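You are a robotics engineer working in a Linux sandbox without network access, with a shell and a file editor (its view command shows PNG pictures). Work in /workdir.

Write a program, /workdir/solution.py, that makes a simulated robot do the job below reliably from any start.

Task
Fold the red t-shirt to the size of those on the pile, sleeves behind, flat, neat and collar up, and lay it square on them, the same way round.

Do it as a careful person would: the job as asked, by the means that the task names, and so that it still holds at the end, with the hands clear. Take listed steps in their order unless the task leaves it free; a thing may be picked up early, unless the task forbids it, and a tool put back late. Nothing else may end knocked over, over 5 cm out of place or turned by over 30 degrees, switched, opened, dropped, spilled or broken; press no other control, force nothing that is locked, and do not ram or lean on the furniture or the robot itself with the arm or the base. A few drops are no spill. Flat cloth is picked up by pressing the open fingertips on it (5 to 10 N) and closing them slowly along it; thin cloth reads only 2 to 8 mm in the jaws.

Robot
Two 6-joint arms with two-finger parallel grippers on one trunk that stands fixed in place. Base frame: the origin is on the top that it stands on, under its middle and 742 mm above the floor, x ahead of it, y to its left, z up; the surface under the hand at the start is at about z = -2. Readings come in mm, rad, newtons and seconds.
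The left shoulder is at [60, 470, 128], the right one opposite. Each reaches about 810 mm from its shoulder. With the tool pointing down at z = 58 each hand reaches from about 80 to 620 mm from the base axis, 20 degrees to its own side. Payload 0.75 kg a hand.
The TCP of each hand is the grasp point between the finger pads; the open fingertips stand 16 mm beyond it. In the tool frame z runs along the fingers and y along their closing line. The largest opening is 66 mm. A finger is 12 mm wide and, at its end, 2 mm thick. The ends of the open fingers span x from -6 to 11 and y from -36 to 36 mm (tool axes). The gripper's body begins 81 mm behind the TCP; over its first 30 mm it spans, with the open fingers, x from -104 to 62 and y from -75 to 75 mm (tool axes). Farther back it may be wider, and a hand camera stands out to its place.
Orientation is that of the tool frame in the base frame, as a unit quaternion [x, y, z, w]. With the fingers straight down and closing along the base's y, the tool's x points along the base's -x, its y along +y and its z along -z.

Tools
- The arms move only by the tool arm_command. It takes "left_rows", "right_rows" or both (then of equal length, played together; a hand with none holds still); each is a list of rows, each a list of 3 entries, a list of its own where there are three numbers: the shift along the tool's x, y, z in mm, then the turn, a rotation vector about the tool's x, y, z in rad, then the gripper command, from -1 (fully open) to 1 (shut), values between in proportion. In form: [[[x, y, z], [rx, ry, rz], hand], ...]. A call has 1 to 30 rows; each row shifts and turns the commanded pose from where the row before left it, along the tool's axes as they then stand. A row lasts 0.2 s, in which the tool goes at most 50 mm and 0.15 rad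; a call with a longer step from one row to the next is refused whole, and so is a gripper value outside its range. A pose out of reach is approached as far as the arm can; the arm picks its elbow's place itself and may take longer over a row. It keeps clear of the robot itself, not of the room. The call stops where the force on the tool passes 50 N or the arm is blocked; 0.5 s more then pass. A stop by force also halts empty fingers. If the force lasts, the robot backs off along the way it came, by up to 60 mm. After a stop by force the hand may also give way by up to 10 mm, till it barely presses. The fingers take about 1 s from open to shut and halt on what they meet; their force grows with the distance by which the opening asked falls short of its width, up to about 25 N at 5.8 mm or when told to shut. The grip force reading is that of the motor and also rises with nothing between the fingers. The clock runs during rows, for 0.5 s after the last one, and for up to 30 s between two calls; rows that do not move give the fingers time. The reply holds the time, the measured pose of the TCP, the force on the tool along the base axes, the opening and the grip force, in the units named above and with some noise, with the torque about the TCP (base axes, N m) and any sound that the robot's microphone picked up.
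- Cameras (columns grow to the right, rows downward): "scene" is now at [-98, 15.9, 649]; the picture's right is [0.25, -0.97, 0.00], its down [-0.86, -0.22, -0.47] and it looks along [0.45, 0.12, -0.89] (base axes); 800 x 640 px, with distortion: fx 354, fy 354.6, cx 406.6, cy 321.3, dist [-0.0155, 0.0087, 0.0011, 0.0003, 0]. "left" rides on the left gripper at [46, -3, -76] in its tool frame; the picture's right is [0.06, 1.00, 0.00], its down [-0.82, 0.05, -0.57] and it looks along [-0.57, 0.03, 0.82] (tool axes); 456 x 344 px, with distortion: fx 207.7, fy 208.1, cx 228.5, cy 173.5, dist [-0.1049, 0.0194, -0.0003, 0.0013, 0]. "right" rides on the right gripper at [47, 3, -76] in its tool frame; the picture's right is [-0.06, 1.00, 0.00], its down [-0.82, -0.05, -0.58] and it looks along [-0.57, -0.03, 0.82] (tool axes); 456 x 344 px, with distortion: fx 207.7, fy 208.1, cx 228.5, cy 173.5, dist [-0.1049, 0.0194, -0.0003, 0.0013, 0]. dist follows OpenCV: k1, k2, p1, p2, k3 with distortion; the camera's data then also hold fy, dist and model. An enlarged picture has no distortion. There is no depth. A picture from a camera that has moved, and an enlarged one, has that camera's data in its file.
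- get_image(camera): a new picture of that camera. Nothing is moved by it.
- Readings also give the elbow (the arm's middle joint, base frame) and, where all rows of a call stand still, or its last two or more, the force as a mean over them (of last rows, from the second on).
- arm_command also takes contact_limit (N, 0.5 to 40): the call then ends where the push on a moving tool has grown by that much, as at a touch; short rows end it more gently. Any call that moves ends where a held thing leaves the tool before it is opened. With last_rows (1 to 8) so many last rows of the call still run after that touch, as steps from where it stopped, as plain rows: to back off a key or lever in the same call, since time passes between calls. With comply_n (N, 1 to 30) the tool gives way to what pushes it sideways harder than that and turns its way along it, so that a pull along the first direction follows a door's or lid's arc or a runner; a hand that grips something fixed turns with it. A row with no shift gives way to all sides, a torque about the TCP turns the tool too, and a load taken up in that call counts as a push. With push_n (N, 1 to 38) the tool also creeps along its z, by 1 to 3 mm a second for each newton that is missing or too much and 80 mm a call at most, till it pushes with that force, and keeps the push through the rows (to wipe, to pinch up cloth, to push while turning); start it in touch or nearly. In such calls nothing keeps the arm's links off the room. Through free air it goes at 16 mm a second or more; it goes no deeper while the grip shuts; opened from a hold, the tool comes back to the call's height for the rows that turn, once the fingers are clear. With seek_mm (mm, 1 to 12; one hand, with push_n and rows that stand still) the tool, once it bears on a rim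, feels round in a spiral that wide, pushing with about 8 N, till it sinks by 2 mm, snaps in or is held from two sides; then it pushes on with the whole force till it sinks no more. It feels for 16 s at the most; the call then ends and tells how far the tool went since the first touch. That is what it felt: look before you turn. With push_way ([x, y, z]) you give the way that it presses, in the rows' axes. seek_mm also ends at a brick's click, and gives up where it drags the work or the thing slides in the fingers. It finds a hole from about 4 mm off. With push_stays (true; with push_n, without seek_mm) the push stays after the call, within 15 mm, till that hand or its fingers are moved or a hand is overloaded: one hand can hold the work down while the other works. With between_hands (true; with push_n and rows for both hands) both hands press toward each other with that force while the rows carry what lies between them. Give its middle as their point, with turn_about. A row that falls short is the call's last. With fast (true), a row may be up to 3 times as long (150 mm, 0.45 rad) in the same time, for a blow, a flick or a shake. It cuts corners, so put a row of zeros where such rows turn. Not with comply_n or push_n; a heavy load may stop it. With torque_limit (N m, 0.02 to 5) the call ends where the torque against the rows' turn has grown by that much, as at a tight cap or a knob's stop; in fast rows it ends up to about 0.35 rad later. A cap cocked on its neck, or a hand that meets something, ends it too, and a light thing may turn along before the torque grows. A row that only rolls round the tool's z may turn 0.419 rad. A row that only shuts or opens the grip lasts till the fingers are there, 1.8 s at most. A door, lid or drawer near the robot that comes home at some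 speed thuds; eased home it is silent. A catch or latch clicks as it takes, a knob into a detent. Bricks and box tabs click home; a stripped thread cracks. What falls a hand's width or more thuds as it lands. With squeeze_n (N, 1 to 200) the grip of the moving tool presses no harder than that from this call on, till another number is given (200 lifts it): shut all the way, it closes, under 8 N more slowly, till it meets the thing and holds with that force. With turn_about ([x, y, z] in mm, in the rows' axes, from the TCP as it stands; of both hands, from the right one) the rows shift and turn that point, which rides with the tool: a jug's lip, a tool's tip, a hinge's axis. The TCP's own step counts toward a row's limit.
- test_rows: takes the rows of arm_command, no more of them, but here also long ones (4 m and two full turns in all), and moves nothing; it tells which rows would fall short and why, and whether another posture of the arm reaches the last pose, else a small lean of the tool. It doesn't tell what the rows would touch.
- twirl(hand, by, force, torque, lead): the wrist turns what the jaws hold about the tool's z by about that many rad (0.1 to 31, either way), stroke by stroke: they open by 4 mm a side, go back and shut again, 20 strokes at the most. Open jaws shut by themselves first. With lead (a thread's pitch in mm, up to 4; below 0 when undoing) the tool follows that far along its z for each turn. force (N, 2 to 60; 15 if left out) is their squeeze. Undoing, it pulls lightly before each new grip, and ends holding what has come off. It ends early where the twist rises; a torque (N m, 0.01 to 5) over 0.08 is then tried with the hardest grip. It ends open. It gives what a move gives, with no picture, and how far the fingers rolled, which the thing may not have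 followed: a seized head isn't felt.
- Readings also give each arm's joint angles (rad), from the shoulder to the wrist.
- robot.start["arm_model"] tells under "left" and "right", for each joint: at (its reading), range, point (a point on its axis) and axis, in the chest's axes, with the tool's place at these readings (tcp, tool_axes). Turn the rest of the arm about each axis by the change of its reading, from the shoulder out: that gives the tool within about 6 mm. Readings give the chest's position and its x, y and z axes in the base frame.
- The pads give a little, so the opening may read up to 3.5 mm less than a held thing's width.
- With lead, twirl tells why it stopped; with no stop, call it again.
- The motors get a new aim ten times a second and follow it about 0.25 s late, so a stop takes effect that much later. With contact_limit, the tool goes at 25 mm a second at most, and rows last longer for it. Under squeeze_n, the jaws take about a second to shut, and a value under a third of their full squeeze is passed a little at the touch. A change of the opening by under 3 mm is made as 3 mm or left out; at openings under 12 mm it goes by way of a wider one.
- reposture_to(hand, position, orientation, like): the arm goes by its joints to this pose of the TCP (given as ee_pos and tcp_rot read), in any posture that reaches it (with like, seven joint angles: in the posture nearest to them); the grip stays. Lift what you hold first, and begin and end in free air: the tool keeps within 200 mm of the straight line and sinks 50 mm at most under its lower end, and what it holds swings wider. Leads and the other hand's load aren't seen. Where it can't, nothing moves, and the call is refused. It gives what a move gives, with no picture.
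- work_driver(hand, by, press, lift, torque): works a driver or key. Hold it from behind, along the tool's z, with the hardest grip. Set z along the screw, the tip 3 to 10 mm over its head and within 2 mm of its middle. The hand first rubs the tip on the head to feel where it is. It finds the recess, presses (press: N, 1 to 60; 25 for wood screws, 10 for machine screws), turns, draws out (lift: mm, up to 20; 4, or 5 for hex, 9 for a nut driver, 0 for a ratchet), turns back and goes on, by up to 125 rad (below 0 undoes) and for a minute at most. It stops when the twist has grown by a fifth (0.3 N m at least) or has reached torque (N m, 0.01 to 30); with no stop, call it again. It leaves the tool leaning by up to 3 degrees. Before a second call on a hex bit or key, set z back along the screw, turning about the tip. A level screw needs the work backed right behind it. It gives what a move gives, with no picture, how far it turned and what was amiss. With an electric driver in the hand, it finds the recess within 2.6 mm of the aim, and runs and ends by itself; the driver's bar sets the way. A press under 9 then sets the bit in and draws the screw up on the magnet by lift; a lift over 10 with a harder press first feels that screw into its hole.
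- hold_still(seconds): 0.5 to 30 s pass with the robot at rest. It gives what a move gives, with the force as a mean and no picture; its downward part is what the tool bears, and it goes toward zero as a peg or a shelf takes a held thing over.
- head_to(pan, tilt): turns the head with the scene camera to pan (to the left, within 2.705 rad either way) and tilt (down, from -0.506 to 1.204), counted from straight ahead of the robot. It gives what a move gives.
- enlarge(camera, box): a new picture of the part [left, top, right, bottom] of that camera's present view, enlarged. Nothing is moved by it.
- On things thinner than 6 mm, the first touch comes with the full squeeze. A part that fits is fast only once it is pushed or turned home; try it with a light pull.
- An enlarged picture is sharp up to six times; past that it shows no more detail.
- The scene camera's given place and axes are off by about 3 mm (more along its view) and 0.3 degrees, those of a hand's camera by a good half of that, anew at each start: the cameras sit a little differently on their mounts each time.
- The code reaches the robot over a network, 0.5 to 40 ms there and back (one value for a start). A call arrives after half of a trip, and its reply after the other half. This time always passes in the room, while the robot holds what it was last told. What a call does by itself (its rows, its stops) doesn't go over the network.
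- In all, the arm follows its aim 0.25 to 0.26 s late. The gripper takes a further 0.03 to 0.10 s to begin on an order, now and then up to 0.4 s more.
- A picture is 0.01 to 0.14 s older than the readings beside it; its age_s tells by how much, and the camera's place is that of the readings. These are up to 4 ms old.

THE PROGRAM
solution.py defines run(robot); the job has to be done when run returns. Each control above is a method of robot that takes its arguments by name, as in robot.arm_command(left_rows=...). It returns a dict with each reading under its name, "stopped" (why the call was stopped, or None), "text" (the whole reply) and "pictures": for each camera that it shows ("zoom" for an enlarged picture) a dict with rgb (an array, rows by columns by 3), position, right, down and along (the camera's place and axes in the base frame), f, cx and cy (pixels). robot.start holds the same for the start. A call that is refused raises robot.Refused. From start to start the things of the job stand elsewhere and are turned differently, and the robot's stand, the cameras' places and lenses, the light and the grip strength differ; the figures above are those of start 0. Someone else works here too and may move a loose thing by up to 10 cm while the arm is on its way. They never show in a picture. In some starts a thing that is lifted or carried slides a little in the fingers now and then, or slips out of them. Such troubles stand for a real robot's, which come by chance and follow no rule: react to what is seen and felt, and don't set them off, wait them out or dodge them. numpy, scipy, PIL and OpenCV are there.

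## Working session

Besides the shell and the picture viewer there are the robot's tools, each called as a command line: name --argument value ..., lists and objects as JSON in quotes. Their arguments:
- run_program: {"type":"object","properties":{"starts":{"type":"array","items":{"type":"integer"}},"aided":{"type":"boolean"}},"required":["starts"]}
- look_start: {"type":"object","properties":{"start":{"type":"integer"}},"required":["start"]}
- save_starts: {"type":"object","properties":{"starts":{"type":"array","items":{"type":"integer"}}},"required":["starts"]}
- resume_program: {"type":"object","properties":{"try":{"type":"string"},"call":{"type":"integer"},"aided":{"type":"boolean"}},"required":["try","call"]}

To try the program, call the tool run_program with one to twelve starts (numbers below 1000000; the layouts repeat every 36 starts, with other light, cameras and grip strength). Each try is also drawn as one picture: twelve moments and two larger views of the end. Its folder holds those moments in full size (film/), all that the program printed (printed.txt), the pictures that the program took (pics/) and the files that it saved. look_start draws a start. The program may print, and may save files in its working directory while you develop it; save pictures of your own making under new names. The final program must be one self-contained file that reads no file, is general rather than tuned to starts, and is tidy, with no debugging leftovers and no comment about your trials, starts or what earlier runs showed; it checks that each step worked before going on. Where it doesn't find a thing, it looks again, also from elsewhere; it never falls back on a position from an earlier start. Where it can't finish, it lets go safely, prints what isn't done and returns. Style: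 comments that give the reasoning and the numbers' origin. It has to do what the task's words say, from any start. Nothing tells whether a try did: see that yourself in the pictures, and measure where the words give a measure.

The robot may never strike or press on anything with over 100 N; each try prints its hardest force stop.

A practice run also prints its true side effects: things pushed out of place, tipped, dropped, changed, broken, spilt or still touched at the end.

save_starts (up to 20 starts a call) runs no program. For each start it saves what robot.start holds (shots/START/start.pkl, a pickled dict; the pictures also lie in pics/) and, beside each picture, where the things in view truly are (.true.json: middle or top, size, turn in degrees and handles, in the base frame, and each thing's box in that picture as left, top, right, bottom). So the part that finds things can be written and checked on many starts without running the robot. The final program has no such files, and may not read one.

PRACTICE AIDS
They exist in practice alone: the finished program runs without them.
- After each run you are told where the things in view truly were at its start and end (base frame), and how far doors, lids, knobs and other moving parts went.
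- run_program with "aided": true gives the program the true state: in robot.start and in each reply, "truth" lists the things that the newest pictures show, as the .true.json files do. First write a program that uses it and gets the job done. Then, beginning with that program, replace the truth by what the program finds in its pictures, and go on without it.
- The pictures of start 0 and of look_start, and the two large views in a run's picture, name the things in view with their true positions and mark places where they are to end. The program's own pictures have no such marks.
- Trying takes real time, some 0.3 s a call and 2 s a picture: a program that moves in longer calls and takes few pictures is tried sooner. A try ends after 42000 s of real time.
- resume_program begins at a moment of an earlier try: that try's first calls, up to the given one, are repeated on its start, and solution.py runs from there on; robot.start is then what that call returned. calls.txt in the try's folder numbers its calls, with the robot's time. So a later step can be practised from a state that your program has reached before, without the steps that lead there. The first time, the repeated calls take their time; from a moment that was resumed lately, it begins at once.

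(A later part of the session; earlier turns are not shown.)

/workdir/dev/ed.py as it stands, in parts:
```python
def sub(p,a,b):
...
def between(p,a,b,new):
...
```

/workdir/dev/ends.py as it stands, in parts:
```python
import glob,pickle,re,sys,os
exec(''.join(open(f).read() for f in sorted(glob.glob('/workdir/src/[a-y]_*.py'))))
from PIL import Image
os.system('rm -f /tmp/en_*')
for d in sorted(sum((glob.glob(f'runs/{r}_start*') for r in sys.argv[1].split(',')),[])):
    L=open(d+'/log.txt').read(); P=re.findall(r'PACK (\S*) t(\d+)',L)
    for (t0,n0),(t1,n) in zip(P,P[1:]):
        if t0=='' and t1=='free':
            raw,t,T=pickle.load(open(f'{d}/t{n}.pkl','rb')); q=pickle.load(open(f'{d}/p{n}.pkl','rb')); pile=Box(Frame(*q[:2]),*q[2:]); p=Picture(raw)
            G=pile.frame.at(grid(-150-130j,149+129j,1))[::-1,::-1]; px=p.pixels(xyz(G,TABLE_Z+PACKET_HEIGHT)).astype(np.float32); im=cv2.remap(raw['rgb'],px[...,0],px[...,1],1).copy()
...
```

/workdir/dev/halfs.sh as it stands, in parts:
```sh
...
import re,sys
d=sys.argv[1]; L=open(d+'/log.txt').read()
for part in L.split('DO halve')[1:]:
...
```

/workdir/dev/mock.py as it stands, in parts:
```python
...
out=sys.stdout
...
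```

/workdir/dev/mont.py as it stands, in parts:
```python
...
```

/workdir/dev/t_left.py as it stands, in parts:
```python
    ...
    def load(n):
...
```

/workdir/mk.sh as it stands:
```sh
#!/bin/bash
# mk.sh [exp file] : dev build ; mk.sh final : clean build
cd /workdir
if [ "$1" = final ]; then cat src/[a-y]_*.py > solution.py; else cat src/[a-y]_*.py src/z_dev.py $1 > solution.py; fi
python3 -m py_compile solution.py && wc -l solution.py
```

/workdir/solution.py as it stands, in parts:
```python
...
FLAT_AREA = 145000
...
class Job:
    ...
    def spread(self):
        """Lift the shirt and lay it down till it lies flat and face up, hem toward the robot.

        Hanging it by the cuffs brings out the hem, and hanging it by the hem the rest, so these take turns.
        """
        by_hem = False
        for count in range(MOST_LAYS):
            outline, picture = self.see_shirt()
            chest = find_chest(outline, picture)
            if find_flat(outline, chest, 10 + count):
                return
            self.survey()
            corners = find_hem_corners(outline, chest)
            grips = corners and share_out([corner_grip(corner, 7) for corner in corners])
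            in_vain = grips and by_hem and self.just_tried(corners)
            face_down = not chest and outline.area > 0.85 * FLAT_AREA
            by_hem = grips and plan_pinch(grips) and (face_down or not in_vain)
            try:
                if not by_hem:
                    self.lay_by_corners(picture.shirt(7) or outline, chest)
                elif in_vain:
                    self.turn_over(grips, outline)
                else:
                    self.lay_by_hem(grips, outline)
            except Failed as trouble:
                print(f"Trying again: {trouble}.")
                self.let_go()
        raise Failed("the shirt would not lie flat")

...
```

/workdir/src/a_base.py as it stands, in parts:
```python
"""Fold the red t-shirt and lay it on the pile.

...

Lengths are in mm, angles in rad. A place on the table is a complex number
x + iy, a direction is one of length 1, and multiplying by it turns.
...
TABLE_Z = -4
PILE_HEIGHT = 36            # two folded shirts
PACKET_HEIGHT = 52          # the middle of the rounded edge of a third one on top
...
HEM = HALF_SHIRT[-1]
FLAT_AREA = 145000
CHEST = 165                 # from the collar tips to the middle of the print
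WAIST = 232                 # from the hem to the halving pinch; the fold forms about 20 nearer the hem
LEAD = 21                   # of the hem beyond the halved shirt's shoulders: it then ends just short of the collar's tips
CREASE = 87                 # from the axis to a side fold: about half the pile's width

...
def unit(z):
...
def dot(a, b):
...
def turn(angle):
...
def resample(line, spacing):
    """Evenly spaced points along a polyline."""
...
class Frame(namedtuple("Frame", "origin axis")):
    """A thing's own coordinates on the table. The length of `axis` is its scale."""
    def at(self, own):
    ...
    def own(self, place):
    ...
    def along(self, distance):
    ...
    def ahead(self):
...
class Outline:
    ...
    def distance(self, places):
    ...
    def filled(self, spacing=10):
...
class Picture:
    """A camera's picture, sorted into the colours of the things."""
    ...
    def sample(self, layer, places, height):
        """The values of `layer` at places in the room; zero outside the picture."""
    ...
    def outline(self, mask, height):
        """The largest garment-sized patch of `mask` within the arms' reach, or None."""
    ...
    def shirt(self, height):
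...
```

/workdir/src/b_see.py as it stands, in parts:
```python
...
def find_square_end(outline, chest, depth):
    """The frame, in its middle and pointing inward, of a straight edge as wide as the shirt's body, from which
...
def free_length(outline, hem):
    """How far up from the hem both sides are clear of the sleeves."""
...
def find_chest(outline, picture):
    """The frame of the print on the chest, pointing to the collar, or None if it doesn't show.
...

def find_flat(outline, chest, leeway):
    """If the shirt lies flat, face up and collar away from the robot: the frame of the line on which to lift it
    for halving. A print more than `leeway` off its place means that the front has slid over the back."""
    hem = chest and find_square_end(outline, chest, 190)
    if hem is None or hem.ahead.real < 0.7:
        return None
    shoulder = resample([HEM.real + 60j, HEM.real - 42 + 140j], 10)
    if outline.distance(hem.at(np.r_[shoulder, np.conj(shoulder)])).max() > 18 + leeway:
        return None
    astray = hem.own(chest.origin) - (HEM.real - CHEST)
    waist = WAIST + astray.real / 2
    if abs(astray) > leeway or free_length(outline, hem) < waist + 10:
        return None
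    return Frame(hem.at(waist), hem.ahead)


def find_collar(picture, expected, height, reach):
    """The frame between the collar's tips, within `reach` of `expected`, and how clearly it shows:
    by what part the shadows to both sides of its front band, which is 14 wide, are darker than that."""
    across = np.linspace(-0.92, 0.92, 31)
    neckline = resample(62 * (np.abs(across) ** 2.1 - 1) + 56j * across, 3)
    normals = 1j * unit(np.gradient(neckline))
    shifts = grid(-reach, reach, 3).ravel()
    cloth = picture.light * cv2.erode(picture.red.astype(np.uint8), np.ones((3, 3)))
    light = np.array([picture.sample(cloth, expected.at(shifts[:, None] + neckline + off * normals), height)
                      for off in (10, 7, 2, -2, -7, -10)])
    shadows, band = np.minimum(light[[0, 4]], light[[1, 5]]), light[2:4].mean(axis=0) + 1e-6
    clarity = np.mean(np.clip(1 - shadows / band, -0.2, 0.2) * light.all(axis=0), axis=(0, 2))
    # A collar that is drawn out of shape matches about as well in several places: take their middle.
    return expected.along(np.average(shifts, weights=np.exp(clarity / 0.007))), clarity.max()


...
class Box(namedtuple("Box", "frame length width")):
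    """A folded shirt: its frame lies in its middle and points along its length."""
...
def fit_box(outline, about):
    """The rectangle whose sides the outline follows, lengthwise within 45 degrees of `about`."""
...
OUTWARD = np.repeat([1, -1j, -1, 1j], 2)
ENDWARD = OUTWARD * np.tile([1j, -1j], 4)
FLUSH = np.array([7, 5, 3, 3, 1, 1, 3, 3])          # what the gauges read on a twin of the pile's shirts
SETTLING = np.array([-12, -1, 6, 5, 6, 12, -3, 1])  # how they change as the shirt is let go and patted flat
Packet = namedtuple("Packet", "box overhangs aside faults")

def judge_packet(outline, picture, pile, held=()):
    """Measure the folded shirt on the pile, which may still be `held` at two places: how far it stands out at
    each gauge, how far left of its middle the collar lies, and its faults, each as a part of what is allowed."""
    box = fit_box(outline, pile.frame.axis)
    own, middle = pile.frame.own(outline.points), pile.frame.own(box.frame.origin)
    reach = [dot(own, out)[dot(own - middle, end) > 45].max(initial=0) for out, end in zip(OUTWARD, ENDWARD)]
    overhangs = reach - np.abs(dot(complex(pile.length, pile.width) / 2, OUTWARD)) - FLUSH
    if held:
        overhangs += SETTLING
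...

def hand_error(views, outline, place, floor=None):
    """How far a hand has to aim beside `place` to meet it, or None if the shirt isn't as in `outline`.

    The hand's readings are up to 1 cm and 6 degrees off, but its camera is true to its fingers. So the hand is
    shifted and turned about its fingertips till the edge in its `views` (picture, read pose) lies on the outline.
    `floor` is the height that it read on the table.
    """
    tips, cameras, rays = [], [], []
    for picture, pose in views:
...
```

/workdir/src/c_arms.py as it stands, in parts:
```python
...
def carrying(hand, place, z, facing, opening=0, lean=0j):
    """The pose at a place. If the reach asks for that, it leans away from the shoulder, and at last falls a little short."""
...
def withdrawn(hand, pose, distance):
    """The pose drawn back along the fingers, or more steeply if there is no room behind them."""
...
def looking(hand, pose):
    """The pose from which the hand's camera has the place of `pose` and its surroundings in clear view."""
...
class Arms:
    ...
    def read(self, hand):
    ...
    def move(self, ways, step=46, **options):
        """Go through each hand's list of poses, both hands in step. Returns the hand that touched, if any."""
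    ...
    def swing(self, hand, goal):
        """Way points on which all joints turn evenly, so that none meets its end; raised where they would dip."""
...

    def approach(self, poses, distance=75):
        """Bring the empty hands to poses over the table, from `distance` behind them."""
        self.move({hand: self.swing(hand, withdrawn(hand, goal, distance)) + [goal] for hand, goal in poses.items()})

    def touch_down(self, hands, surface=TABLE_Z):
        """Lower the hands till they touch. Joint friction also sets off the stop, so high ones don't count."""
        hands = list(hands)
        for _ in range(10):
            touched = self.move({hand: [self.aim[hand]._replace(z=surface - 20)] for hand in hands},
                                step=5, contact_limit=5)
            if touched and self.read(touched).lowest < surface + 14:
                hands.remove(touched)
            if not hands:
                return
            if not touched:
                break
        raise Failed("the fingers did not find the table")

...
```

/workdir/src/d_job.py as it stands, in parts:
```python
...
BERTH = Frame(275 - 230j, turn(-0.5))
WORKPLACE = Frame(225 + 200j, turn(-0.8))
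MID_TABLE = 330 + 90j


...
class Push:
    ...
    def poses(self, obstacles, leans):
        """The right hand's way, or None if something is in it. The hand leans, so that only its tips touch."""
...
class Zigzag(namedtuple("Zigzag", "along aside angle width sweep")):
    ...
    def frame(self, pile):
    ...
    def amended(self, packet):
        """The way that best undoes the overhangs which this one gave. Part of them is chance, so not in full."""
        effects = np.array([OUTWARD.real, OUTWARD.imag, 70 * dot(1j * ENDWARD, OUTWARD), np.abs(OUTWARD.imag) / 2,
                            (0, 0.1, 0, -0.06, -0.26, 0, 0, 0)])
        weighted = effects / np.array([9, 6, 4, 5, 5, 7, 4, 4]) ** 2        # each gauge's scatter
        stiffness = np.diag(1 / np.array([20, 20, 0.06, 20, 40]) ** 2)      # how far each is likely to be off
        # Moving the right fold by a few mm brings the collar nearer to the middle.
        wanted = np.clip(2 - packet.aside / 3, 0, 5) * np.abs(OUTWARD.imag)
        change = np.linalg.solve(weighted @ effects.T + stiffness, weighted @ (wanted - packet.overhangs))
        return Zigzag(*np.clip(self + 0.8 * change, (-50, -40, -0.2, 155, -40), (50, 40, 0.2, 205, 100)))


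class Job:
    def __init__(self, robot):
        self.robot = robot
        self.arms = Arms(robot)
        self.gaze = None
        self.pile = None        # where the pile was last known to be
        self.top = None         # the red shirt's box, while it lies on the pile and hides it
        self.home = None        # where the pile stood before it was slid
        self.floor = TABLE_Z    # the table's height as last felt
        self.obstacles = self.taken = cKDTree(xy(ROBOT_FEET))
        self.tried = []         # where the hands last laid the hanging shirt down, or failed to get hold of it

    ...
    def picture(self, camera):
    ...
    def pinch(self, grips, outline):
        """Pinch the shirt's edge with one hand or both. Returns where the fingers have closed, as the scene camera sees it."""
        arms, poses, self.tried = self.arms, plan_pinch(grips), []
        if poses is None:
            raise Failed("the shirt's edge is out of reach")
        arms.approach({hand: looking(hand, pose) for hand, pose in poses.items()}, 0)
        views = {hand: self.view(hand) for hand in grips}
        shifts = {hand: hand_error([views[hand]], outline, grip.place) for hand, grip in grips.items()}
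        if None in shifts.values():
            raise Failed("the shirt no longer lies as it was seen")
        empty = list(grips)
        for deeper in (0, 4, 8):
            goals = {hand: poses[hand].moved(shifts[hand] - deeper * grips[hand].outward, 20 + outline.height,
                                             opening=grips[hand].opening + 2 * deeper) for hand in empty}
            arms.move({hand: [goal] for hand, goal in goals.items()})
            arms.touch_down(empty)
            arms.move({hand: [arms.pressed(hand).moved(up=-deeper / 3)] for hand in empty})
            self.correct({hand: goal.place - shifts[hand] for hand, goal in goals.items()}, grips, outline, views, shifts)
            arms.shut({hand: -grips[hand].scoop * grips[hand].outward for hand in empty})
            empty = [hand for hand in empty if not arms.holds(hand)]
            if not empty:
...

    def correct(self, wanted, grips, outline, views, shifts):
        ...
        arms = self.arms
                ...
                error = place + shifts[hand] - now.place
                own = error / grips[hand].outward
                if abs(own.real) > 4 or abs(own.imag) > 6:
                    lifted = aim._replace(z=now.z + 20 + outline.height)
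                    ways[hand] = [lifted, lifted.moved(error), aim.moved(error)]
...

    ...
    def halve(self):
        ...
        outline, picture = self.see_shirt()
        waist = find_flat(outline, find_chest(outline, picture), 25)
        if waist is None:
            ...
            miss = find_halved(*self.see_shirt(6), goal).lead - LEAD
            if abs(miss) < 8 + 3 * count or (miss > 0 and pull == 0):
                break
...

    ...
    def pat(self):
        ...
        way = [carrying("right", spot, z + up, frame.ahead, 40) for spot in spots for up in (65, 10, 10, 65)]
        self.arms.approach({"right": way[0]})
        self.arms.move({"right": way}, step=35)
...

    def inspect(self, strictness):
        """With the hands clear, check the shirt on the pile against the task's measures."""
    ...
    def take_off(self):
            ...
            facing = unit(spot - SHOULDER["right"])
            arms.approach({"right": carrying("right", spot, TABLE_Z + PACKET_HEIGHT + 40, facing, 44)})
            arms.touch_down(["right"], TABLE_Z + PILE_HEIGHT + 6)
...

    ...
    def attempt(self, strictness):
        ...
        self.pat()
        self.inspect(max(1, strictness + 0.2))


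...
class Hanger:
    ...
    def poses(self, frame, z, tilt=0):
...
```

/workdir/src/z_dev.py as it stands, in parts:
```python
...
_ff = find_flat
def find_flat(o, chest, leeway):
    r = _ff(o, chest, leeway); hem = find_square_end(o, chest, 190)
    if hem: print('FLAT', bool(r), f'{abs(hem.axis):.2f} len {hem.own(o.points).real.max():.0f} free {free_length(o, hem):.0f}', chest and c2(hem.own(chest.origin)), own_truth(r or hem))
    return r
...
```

```bash
cd /workdir; ls exp; for f in exp/e1[0-5].py; do echo "== $f"; head -30 $f | cut -c1-200; done
```

```text
common.py
e1.py
e10.py
e11.py
e12.py
e13.py
e14.py
e15.py
e16.py
e2.py
e3.py
e4.py
e5.py
e6.py
e7.py
e8.py
e9.py
map.py
== exp/e10.py
def experiment(robot):
    global INWARD
    s = Job(robot); s.see_pile(); s.survey()
    hanger, middle = s.lift_halved(choose_workplace(s.taken))
    hang_log(s, hanger)
    for k, (tilt, lam) in enumerate(((-.6, 1), (-.6, 1.7), (0, 1.7), (.7, 1.7), (.7, 1), (0, 1)), 1):
        hanger.go([(hanger.start.along(-170), 395, -tilt, lam)]); robot.hold_still(seconds=.5); hang_log(s, hanger, f'g{k}')
== exp/e11.py
def experiment(robot):
    global INWARD
    s, hg = resumed_hang(robot); aim = Frame(10 - 12j, 1); end = [(-33, 55, 0.7), (45, 36, 0.7), (81, 24, 0.7)]
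    INWARD = 1.2
    try_lay(s, hg, zigzag(182), aim, 'old1.2')
    try_lay(s, hg, [(160, 345, 0), (-95, 200, .3), (-90, 140, .5)] + end, aim, 'drag')
    try_lay(s, hg, [(115, 370, -.4), (-101, 140, 0), (-33, 55, .3), (45, 36, 0.5), (81, 24, 0.7)], aim, 'lowtilt', lift=False)
== exp/e12.py
SLOPE = [0]
@wrap(Tenter, 'poses')
def _(old, s, frame, z, tilt=0, inward=1):
    keep = s.sag; s.sag = {h: keep[h] - SIDE[h] * SLOPE[0] for h in HANDS}
    try: return old(s, frame, z, tilt, inward)
    finally: s.sag = keep
def lay2(s, hg, path, aim, tag, lift=True):
    frame = s.pile.frame.carry(aim); span = hg.span
    for across, height, tilt, shift, slope, slack in path:
        SLOPE[0] = slope; hg.span = span - slack
        s.cross_pile(hg, frame.along(shift), [(across, height, tilt)], 30)
    SLOPE[0] = 0; D['tag'] = tag; hg.span = span
    b = judge_packet(*s.see_shirt(PACKET_HEIGHT), s.pile, hg.places())[0]
    if lift: s.cross_pile(hg, frame, [(20, 120, 0.5), (0, 240, 0.2), (90, 370, 0)], 46)
    return frame, b
END = [(-33, 55, .7, 0, 0, 0), (45, 36, .7, 0, 0, 0), (83, 24, .7, 0, 0, 8)]
VAR = {'A': [(160, 345, 0, 0, 0, 0), (-95, 200, .3, 0, 0, 0), (-90, 140, .5, 0, 0, 0)] + END,
       'B': [(160, 345, 0, 45, 0, 0), (-95, 200, .3, 10, 0, 0), (-90, 140, .5, 5, 0, 0)] + END,
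       'C': [(160, 345, 0, 0, 22, 0), (-95, 200, .3, 0, 15, 0), (-90, 140, .5, 0, 5, 0)] + END,
       'D': [(135, 358, 0, 0, 0, 0), (-95, 170, .5, 0, 0, 0), (-92, 140, .6, 0, 0, 0)] + END}
@wrap(Job, 'stack')
def _(old, s, hg, middle, strictness):
    hang_log(s, hg); s.see_pile(); aim = Frame(middle + 12 - 5j, 1)
    order = ('ABCD' * 2)[START % 4:][:4]
    for k in order:
        frame, s.top = lay2(s, hg, VAR[k], aim, k, k != order[-1])
        error = s.pile.frame.own(s.top.frame.origin); print('AIM', c2(aim.origin - middle), 'pile', c2(s.pile.frame.origin))
        aim = Frame(aim.origin - .6 * error, 1)
    s.release(HANDS, wipe={hand: -14 * SIDE[hand] * frame.ahead for hand in HANDS}, opening=18); s.park(aside=560)
    rel_log(s); D['limit'] = 1e9; s.pat(); rel_log(s, 'pat')
== exp/e13.py
def lay2(s, hg, shift, aim, tag, lift=True):
    frame = s.pile.frame.carry(aim); span = hg.span
    for across, height, tilt, sh, slack in [(160, 345, 0, 1, 0), (-95, 200, .3, .3, 0), (-90, 140, .5, .15, 0), (-33, 55, .7, 0, 0), (45, 36, .7, 0, 0), (83, 24, .7, 0, 8)]:
        hg.span = span - slack
        s.cross_pile(hg, frame.along(sh * shift), [(across, height, tilt)], 30)
    D['tag'] = tag; hg.span = span
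    b, _, f = judge_packet(*s.see_shirt(PACKET_HEIGHT), s.pile, hg.places())
    if lift: s.cross_pile(hg, frame, [(20, 120, 0.5), (0, 240, 0.2), (90, 370, 0)], 46)
    return frame, b
@wrap(Job, 'stack')
def _(old, s, hg, middle, strictness):
    hang_log(s, hg); s.see_pile(); aim = Frame(middle + 10 - 6j, 1)
    order = ([20, -20, 60] * 2)[START % 3:][:3]
    for k in order:
        frame, s.top = lay2(s, hg, k, aim, str(k), k != order[-1])
        error = s.pile.frame.own(s.top.frame.origin); print('AIM', c2(aim.origin - middle))
        aim = Frame(aim.origin - .6 * error, 1)
    s.release(HANDS, wipe={hand: -14 * SIDE[hand] * frame.ahead for hand in HANDS}, opening=18); s.park(aside=560)
    rel_log(s); D['limit'] = 1e9; s.pat(); rel_log(s, 'pat')
    raise TimeoutError
HV = {'V0': [(315, 205, 0), (190, 190, 0), (120, 90, 0), (0, 10, 0)],
      'V4': [(320, 205, 0), (220, 190, 0), (160, 90, 0), (70, 15, 0), (0, 10, 0)],
      'V2': [(260, 240, .7), (120, 105, .6), (0, 10, 0)],
      'V1': [(315, 205, .7), (190, 190, .7), (120, 90, .5), (0, 10, 0)]}
@wrap(Hanger, 'go')
def _(old, hg, stations, step=46):
    if len(stations) != 4 or type(hg) is not Hanger or hg.most_roll != FULL_ROLL: return old(hg, stations, step)
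    goal = stations[-1][0]; s = D['job']; res = {}
    def lay(k):
        old(hg, [(goal.along(HV[k][0][0] + 5), 280, HV[k][0][2])] + [(goal.along(a), TABLE_Z + z, t) for a, z, t in HV[k]], 35)
== exp/e14.py
D['limit'] = 3300
@wrap(Job, 'stack')
def _(old, s, hg, *a):
    hang_log(s, hg); old(s, hg, *a); D['limit'] = 1e9
@wrap(Job, 'pat')
def _(old, s):
    old(s); D['limit'] = 3300
== exp/e15.py
def experiment(robot):
    s = Job(robot); a = s.arms; now = a.aim['right']
    box = Box(Frame(271-291j, turn(np.radians(17))), 215, 180)
    poses = plan_slide(box, BERTH, 12, cKDTree(xy(ROBOT_FEET))); print([c2(p.place) for p in poses])
    way = [p._replace(z=4.) for p in poses]
    a.move({'right': [now._replace(z=4.)] + way[1:5]}, step=20)
    for i, p in enumerate(way[5:]):
        print(joints('right', p).round(2))
        a.move({'right': [p]}, step=20); snap(s, f's{i}'); print(np.round(a.readings['right_joint angles'], 2))
```

```bash
cd /workdir && cp -r src src_v053 && cat dev/ed.py && python3 - <<'EOF'
exec(open('dev/ed.py').read())
sub(B,"62 * (np.abs(across) ** 2.1 - 1) + 56j * across","59 * (np.abs(across) ** 2.5 - 1) + 58j * across")
EOF
cat > /tmp/t9.py <<'EOF'
import glob,pickle,re,sys
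exec(''.join(open(f).read() for f in sorted(glob.glob('/workdir/src/[a-y]_*.py'))))
for d in sorted(sum((glob.glob(f'runs/{r}_start*') for r in ('046','053')),[])):
    L=open(d+'/log.txt').read(); out=[]
    for tag,n in re.findall(r'PACK (\S*) t(\d+)',L):
        raw,t,T=pickle.load(open(f'{d}/t{n}.pkl','rb')); q=pickle.load(open(f'{d}/p{n}.pkl','rb')); pile=Box(Frame(*q[:2]),*q[2:]); p=Picture(raw); o=p.shirt(PACKET_HEIGHT)
        b=fit_box(o,pile.frame.axis); own=b.frame.own(o.points)
        e=-own.real[(own.real<0)&(np.abs(own.imag)<b.width/2-25)]
        out.append(f'{tag[:1]}{n}:{e.max()-np.percentile(e,25):.0f}')
    print(d[5:].replace('start',''),*out)
EOF
python3 /tmp/t9.py
```

```text
def sub(p,a,b):
    s=open(p).read(); assert s.count(a)==1,(p,a,s.count(a)); open(p,'w').write(s.replace(a,b))
def between(p,a,b,new):
    s=open(p).read(); i=s.index(a); j=s.index(b,i) if b else len(s); open(p,'w').write(s[:i]+new+s[j:])
A,B,C,J,Z=['/workdir/src/'+f for f in ('a_base.py','b_see.py','c_arms.py','d_job.py','z_dev.py')]
046_100 10:39 11:27 12:33 13:26 14:31 15:31 16:39
046_101 17:22 18:20 19:25 20:25 21:29 f22:6 f25:2
046_102 12:19 13:26 14:20 15:18 16:27 17:16 18:32
046_103 11:48 12:53 13:36 14:52 15:41 16:54 17:38
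046_104 12:23 13:26 14:22 15:28 16:28 17:43 18:36 f19:4 f23:5
046_105 14:28 15:23 16:28 17:30 18:30 19:35 20:28
046_106
046_107 09:37 10:22 f11:19 f14:16
046_108 09:17 10:25 11:18 f12:23 f15:22
046_109 10:44 11:41 f12:6 f16:4
046_110 12:55 13:51 14:56 15:54 16:51 17:44 18:53
046_111 09:9 f10:6 f13:6
053_112 14:34 15:34 16:20 f17:4 f20:5
053_113 17:44 18:31 19:19 f20:4 f24:4
053_114 11:51 12:49 f13:3 f16:2
053_115 11:40 12:63 13:44 14:47 15:53 16:37 17:39
053_116 10:27 11:37 12:30
053_117 13:36 14:39
053_118 11:32 12:32 13:32 f14:21 f18:15
053_119 09:48 10:42 11:42 12:53 13:45 f14:4 f18:4
053_120 10:35 f11:7 f14:6
053_121 12:10 13:9 f14:9 f18:13
053_122 11:36 12:32 13:53 14:44 15:62 16:42 17:36
053_123 13:16 14:32 15:28 16:28 17:29 18:28 f19:4 f23:5
```

```bash
cd /workdir && sed -i 's/e=-own.real\[(own.real<0)&/e=-own.real[(own.imag<(200 if tag else 10))\&(own.real<0)\&/' /tmp/t9.py && python3 /tmp/t9.py && python3 dev/mont.py 7 260 runs/046_start107/p{09,10,11}.png runs/046_start108/p{09,10,11,12}.png runs/053_start118/p{11,12,13,14}.png runs/053_start121/p{12,13,14}.png runs/053_start123/p1[3-9].png runs/053_start115/p1[1-7].png
```

```text
046_100 10:24 11:19 12:23 13:19 14:24 15:21 16:27
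046_101 17:11 18:4 19:3 20:6 21:4 f22:6 f25:2
046_102 12:20 13:33 14:18 15:14 16:32 17:9 18:34
046_103 11:27 12:46 13:37 14:43 15:38 16:41 17:37
046_104 12:21 13:16 14:9 15:13 16:12 17:40 18:34 f19:4 f23:5
046_105 14:11 15:18 16:20 17:24 18:22 19:35 20:26
046_106
046_107 09:42 10:19 f11:19 f14:16
046_108 09:14 10:22 11:14 f12:23 f15:22
046_109 10:36 11:39 f12:6 f16:4
046_110 12:31 13:48 14:19 15:23 16:15 17:5 18:14
046_111 09:7 f10:6 f13:6
053_112 14:37 15:39 16:23 f17:4 f20:5
053_113 17:51 18:36 19:24 f20:4 f24:4
053_114 11:43 12:42 f13:3 f16:2
053_115 11:35 12:35 13:26 14:34 15:40 16:39 17:38
053_116 10:29 11:41 12:35
053_117 13:38 14:47
053_118 11:29 12:19 13:25 f14:21 f18:15
053_119 09:56 10:49 11:49 12:59 13:53 f14:4 f18:4
053_120 10:21 f11:7 f14:6
053_121 12:10 13:7 f14:9 f18:13
053_122 11:40 12:39 13:48 14:50 15:64 16:43 17:17
053_123 13:15 14:27 15:21 16:19 17:22 18:19 f19:4 f23:5
28
```

View /workdir/v/m.png

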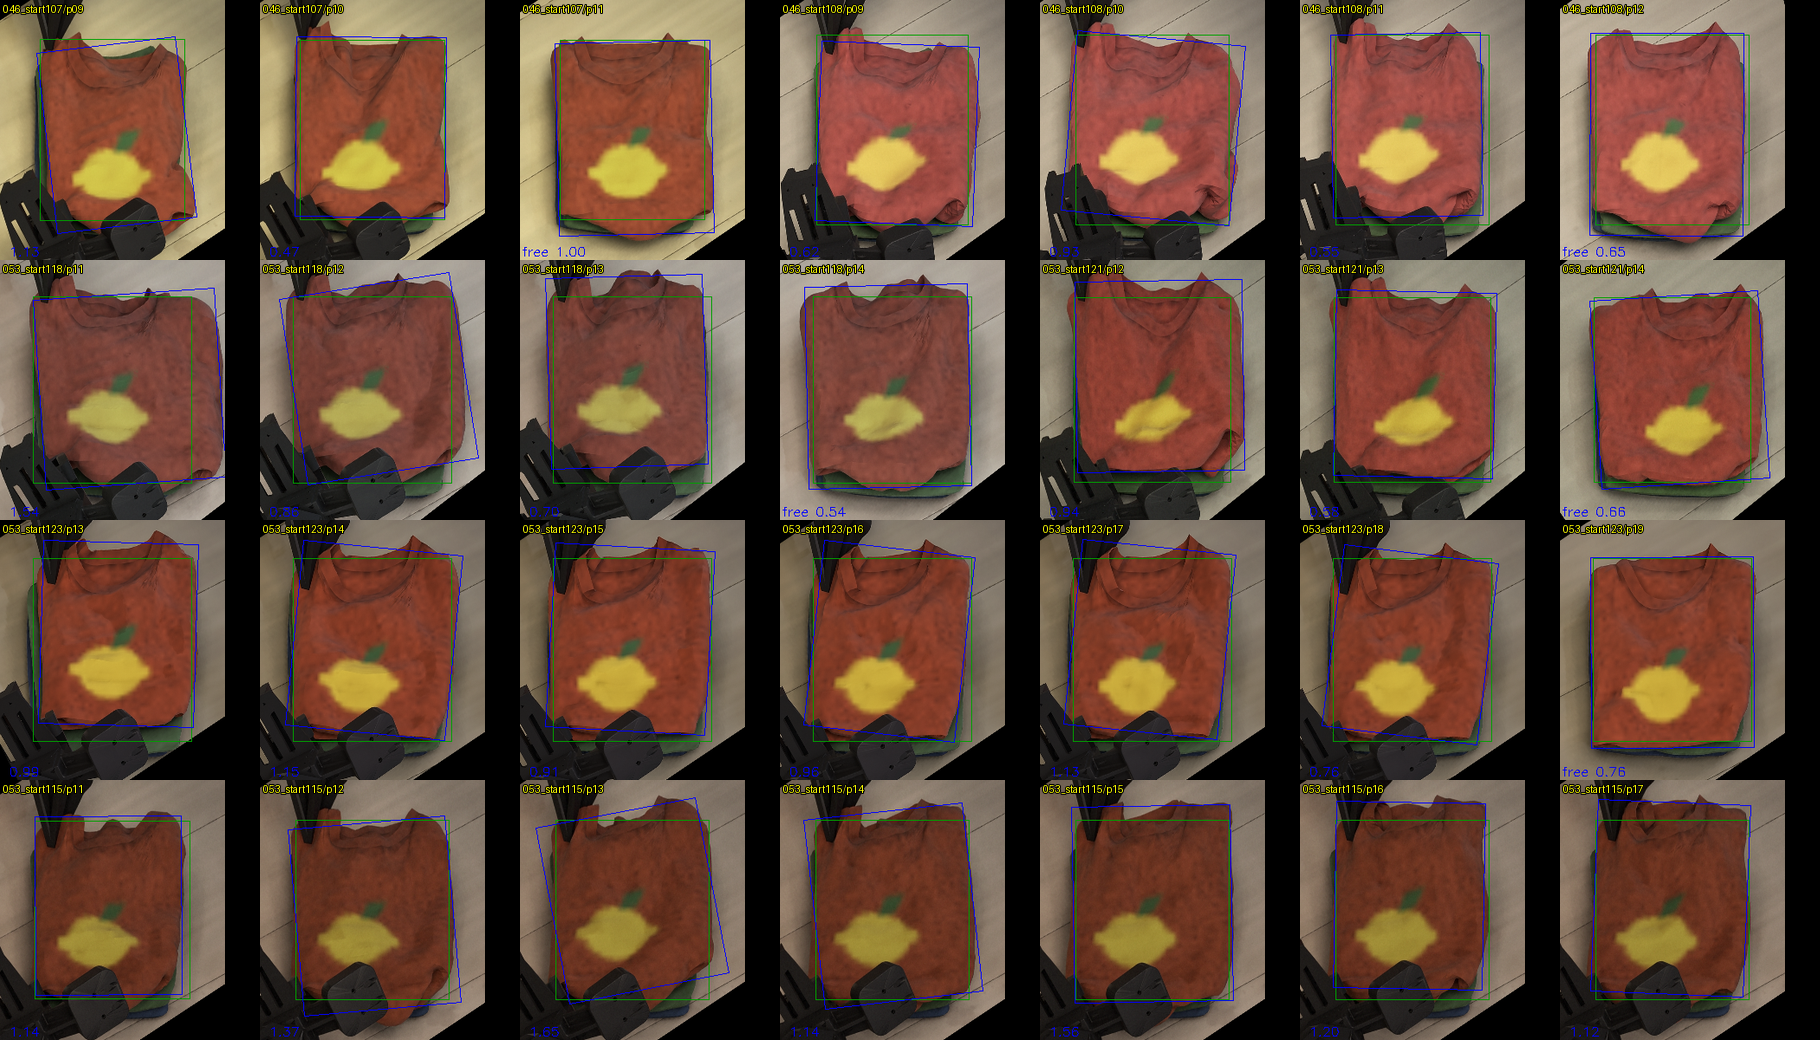

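```bash
cd /workdir && python3 - <<'EOF'
exec(open('dev/ed.py').read())
between(A,'"""Fold the red','Lengths are in mm','''"""Fold the red t-shirt and lay it square on the pile.

1. The pile is slid to a berth where both hands reach all of it.
2. The shirt is lifted by two corners and laid down again, till it lies flat and face up.
3. It is lifted at the waist and laid down halved, with the hem under the collar.
4. It is lifted by both ends of its left side fold and laid on the pile in a zigzag, which turns both sides and
   sleeves behind it. It is measured against the pile before the hands let go, and laid anew if it is off.
5. It is patted flat and measured again, and the pile is slid back to where it stood.

''')
sub(A,'''FLAT_AREA = 145000
''','''FLAT_AREA = 145000          # within that outline
''')
sub(A,"WAIST = 232                 # from the hem to the halving pinch; the fold forms about 20 nearer the hem",
      "WAIST = 237                 # from the hem to the halving pinch; the fold forms about 20 nearer the hem")
sub(A,"CREASE = 87                 # from the axis to a side fold: about half the pile's width",
      "CREASE = 84                 # from the axis to a side fold: half the pile's width, less the fold's bulge")
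between(B,'def find_flat','def find_collar','''def find_flat(outline, chest, leeway, waist=WAIST):
    """If the shirt lies flat, face up and collar away from the robot: the frame of the line on which to lift it
    for halving. A print more than `leeway` off its place means that the front has slid over the back."""
    hem = chest and find_square_end(outline, chest, 190)
    if hem is None or hem.ahead.real < 0.7:
        return None
    shoulder = resample([HEM.real + 60j, HEM.real - 42 + 140j], 10)
    if outline.distance(hem.at(np.r_[shoulder, np.conj(shoulder)])).max() > 18 + leeway:
        return None
    astray = hem.own(chest.origin) - (HEM.real - CHEST)
    highest = free_length(outline, hem) - 10        # the fingers must not catch a sleeve
    if abs(astray) > leeway or highest < WAIST - 7:
        return None
    return Frame(hem.at(min(waist + astray.real / 2, highest)), hem.ahead)


''')
between(B,'def judge_packet','def hand_error','''def jutting(outline, box, camera, held):
    """How far anything sticks out of the folded shirt's box."""
    # What stands higher than the rest seems farther from the camera than it is.
    nearer = outline.points - 14 * unit(outline.points - complex(*camera[:2]))
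    beyond = np.minimum(box.beyond(outline.points).max(axis=1), box.beyond(nearer).max(axis=1))
    for place in held:      # the fingers draw out a tuft, which sinks back when they let go
        beyond[np.abs(outline.points - place) < 75] -= 15
    if held:
        return beyond.max()
    # A broad tongue under the cross fold passes for the box's end. Lying low, it looks 8 mm longer than it is.
    own = box.frame.own(outline.points)
    fold = -own.real[(own.real < 0) & (np.abs(own.imag) < 0.36 * box.width)]
    return max(beyond.max(), fold.max() - np.percentile(fold, 25) - 8)


def judge_packet(outline, picture, pile, held=()):
    """Measure the folded shirt on the pile, which may still be `held` at two places: how far it stands out at
    each gauge, how far left of its middle the collar lies, and its faults, each as a part of what is allowed."""
    box = fit_box(outline, pile.frame.axis)
    own, middle = pile.frame.own(outline.points), pile.frame.own(box.frame.origin)
    reach = [dot(own, out)[dot(own - middle, end) > 45].max(initial=0) for out, end in zip(OUTWARD, ENDWARD)]
    overhangs = reach - np.abs(dot(complex(pile.length, pile.width) / 2, OUTWARD)) - FLUSH
    collar, clarity = find_collar(picture, box.frame.along(box.length / 2), PACKET_HEIGHT + 8, 36 + 60j)
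    aside = box.frame.own(collar.origin).imag
    if held:
        overhangs += SETTLING
        overhangs[0] = overhangs[:2].mean()     # the pinched shoulder goes half way to the level of the free one
        aside -= 7                              # the pinch draws the collar toward itself
    collar_end, right, fold_end, left = sides = overhangs.reshape(4, 2)
    around = box.filled(60)
    bare = box.beyond(around[picture.sample(picture.green, around, PILE_HEIGHT - 10)]).max(axis=1)
    # The task allows 25 mm in size and at the edges, and 15 mm for what sticks out.
    return Packet(box, overhangs, aside, {
        "its length is wrong": abs(collar_end.max() + fold_end.max()) / 25,
        "its width is wrong": abs(right.max() + left.max()) / 25,
        "its edges are off the pile's": np.abs(overhangs).max() / 25,
        "it lies askew": np.abs(np.diff(sides)).max() / 25,
        "it leaves the pile bare": np.sort(np.r_[bare, np.zeros(4)])[-4] / 25,
        "something sticks out": jutting(outline, box, picture.position, held) / 15,
        "it is not square": (1 - outline.area / (box.length * box.width)) / (0.22 if held else 0.15),
        "its collar is not in the middle": abs(aside) / 27,
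        "its collar does not show": (0.047 / max(clarity, 0.03)) ** 2})


''')
sub(J,"wanted = np.clip(2 - packet.aside / 3, 0, 5) * np.abs(OUTWARD.imag)","wanted = np.clip(1 - packet.aside / 3, -2, 5) * np.abs(OUTWARD.imag)")
sub(J,'''                own = error / grips[hand].outward
                if abs(own.real) > 4 or abs(own.imag) > 6:
''','''                if abs(error) > 4.5:
''')
sub(J,'''        self.floor = TABLE_Z    # the table's height as last felt
''','''        self.floor = TABLE_Z    # the table's height as last felt
        self.waist = WAIST      # amended by how this cloth slides on this table
''')
sub(J,"waist = find_flat(outline, find_chest(outline, picture), 25)","waist = find_flat(outline, find_chest(outline, picture), 25, self.waist)")
sub(J,'''            if abs(miss) < 8 + 3 * count or''','''            if count == 0:      # in case all has to be done again: moving the fold moves the hem twice as far
                self.waist = np.clip(self.waist - miss / 2, WAIST - 18, WAIST + 6)
            if abs(miss) < 8 + 3 * count or''')
sub(J,"self.inspect(max(1, strictness + 0.2))","self.inspect(strictness + 0.28)")
sub(J,'''WORKPLACE = Frame(225 + 200j, turn(-0.8))
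MID_TABLE = 330 + 90j
''','''WORKPLACE = Frame(225 + 200j, turn(-0.8))       # for the halved shirt
MID_TABLE = 330 + 90j                           # of the free part that both hands reach
''')
sub(J,'''        arms.approach({hand: looking(hand, pose) for hand, pose in poses.items()}, 0)
''','''        arms.move({hand: arms.swing(hand, looking(hand, pose)) for hand, pose in poses.items()})
''')
between(C,'    def approach(','    def touch_down','''    def approach(self, hand, goal):
        """Bring the empty hand to a pose over the table, at last along its fingers."""
        self.move({hand: self.swing(hand, withdrawn(hand, goal, 75)) + [goal]})

''')
sub(J,'self.arms.approach({"right": way[0]})','self.arms.approach("right", way[0])')
sub(J,'arms.approach({"right": carrying("right", spot, TABLE_Z + PACKET_HEIGHT + 40, facing, 44)})','arms.approach("right", carrying("right", spot, TABLE_Z + PACKET_HEIGHT + 40, facing, 44))')
sub(Z,"def find_flat(o, chest, leeway):\n    r = _ff(o, chest, leeway)","def find_flat(o, chest, *a):\n    r = _ff(o, chest, *a)")
EOF
grep -n "approach" src/*.py dev/*.py exp/common.py exp/e14.py | head; cat dev/mk.sh; python3 -c "
import numpy as np
H=np.array([51j, 8 + 60j, 105 + 243j, 187 + 198j, 172 + 158j, 430 + 157j]); r=np.r_[H,np.conj(H)[::-1]]; print((np.conj(r)*np.roll(r,-1)).imag.sum()/2)"
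```

```text
src/c_arms.py:253:    def approach(self, hand, goal):
src/d_job.py:554:        self.arms.approach("right", way[0])
src/d_job.py:572:            arms.approach("right", carrying("right", spot, TABLE_Z + PACKET_HEIGHT + 40, facing, 44))
src/z_dev.py:21:                ex = [l.replace('approached as far as the arm can', '')[:170] for l in r['text'].split('\n') if 'reach' in l or 'sound' in l or 'short' in l]
#!/bin/bash
# mock runs in parallel, short summary
for s in "$@"; do timeout 500 python3 /workdir/dev/mock.py $s >/dev/null & done; wait
for s in "$@"; do echo -n "== $s: "; grep -vE "^(#|LOOK|PINCH|PILE|FLAT|HALF|HANG|WAY|  sight|  slack|    )" /tmp/mock/000_start$s/log.txt | sed -E 's/^DO (\S+).*/\1/; s/^PUSH.*/push/; s/^PACK (\S*) .*/[\1]/; s/lay_by_//' | cut -c1-110 | uniq | head -${N:-30} | tr '\n' ' '; echo; done
-142371.0
```

```bash
cd /workdir && python3 - <<'EOF'
exec(open('dev/ed.py').read())
sub(A,"FLAT_AREA = 145000","FLAT_AREA = 142000")
sub(J,"0.85 * FLAT_AREA","0.87 * FLAT_AREA")
EOF
./mk.sh "exp/common.py exp/e14.py" && bash dev/mk.sh 201 202 && python3 dev/t_final.py 046,053 | tail -4; ./mk.sh final; python3 -m pyflakes solution.py 2>&1 | head; awk 'length>120' solution.py | wc -l
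```

```text
1730 solution.py
== 201: push corners hem halve [] MOCK no room left [ 220. -101.   54.] MOCK no room left [213. -98.  54.] MOCK no room left [213. -98.  69.] MOCK no room left [213. -98.  85.] MOCK no room left [213. -98. 101.] pat [free] return_pile push [free] The red t-shirt lies folded on the pile. 
== 202: push corners drag corners drag corners drag corners drag corners drag corners drag corners drag corners drag corners drag corners drag Attempt 1 failed: the shirt would not lie flat. take_off corners drag corners drag corners drag corners 
053_123 [-8 11  3 -5  0  7  0  1  2  7 13] [-6  4 -3 -2 -3 -6 -1  0 -6 -8  3]
8 gauges, aside, true neck, lemon
free [-2.  6.  3. -1.  0. -1.  1.  5. -2. -7.  3.] [ 5.  7.  5.  5.  4.  5.  4.  4. 10. 10.  8.]
delta [-2.  1. -1. -0. -1. -2.  0.  2.  1. -9. -3.] [5. 3. 2. 1. 4. 4. 2. 3. 6. 2. 4.]
1563 solution.py
python3.13: No module named pyflakes
9
```

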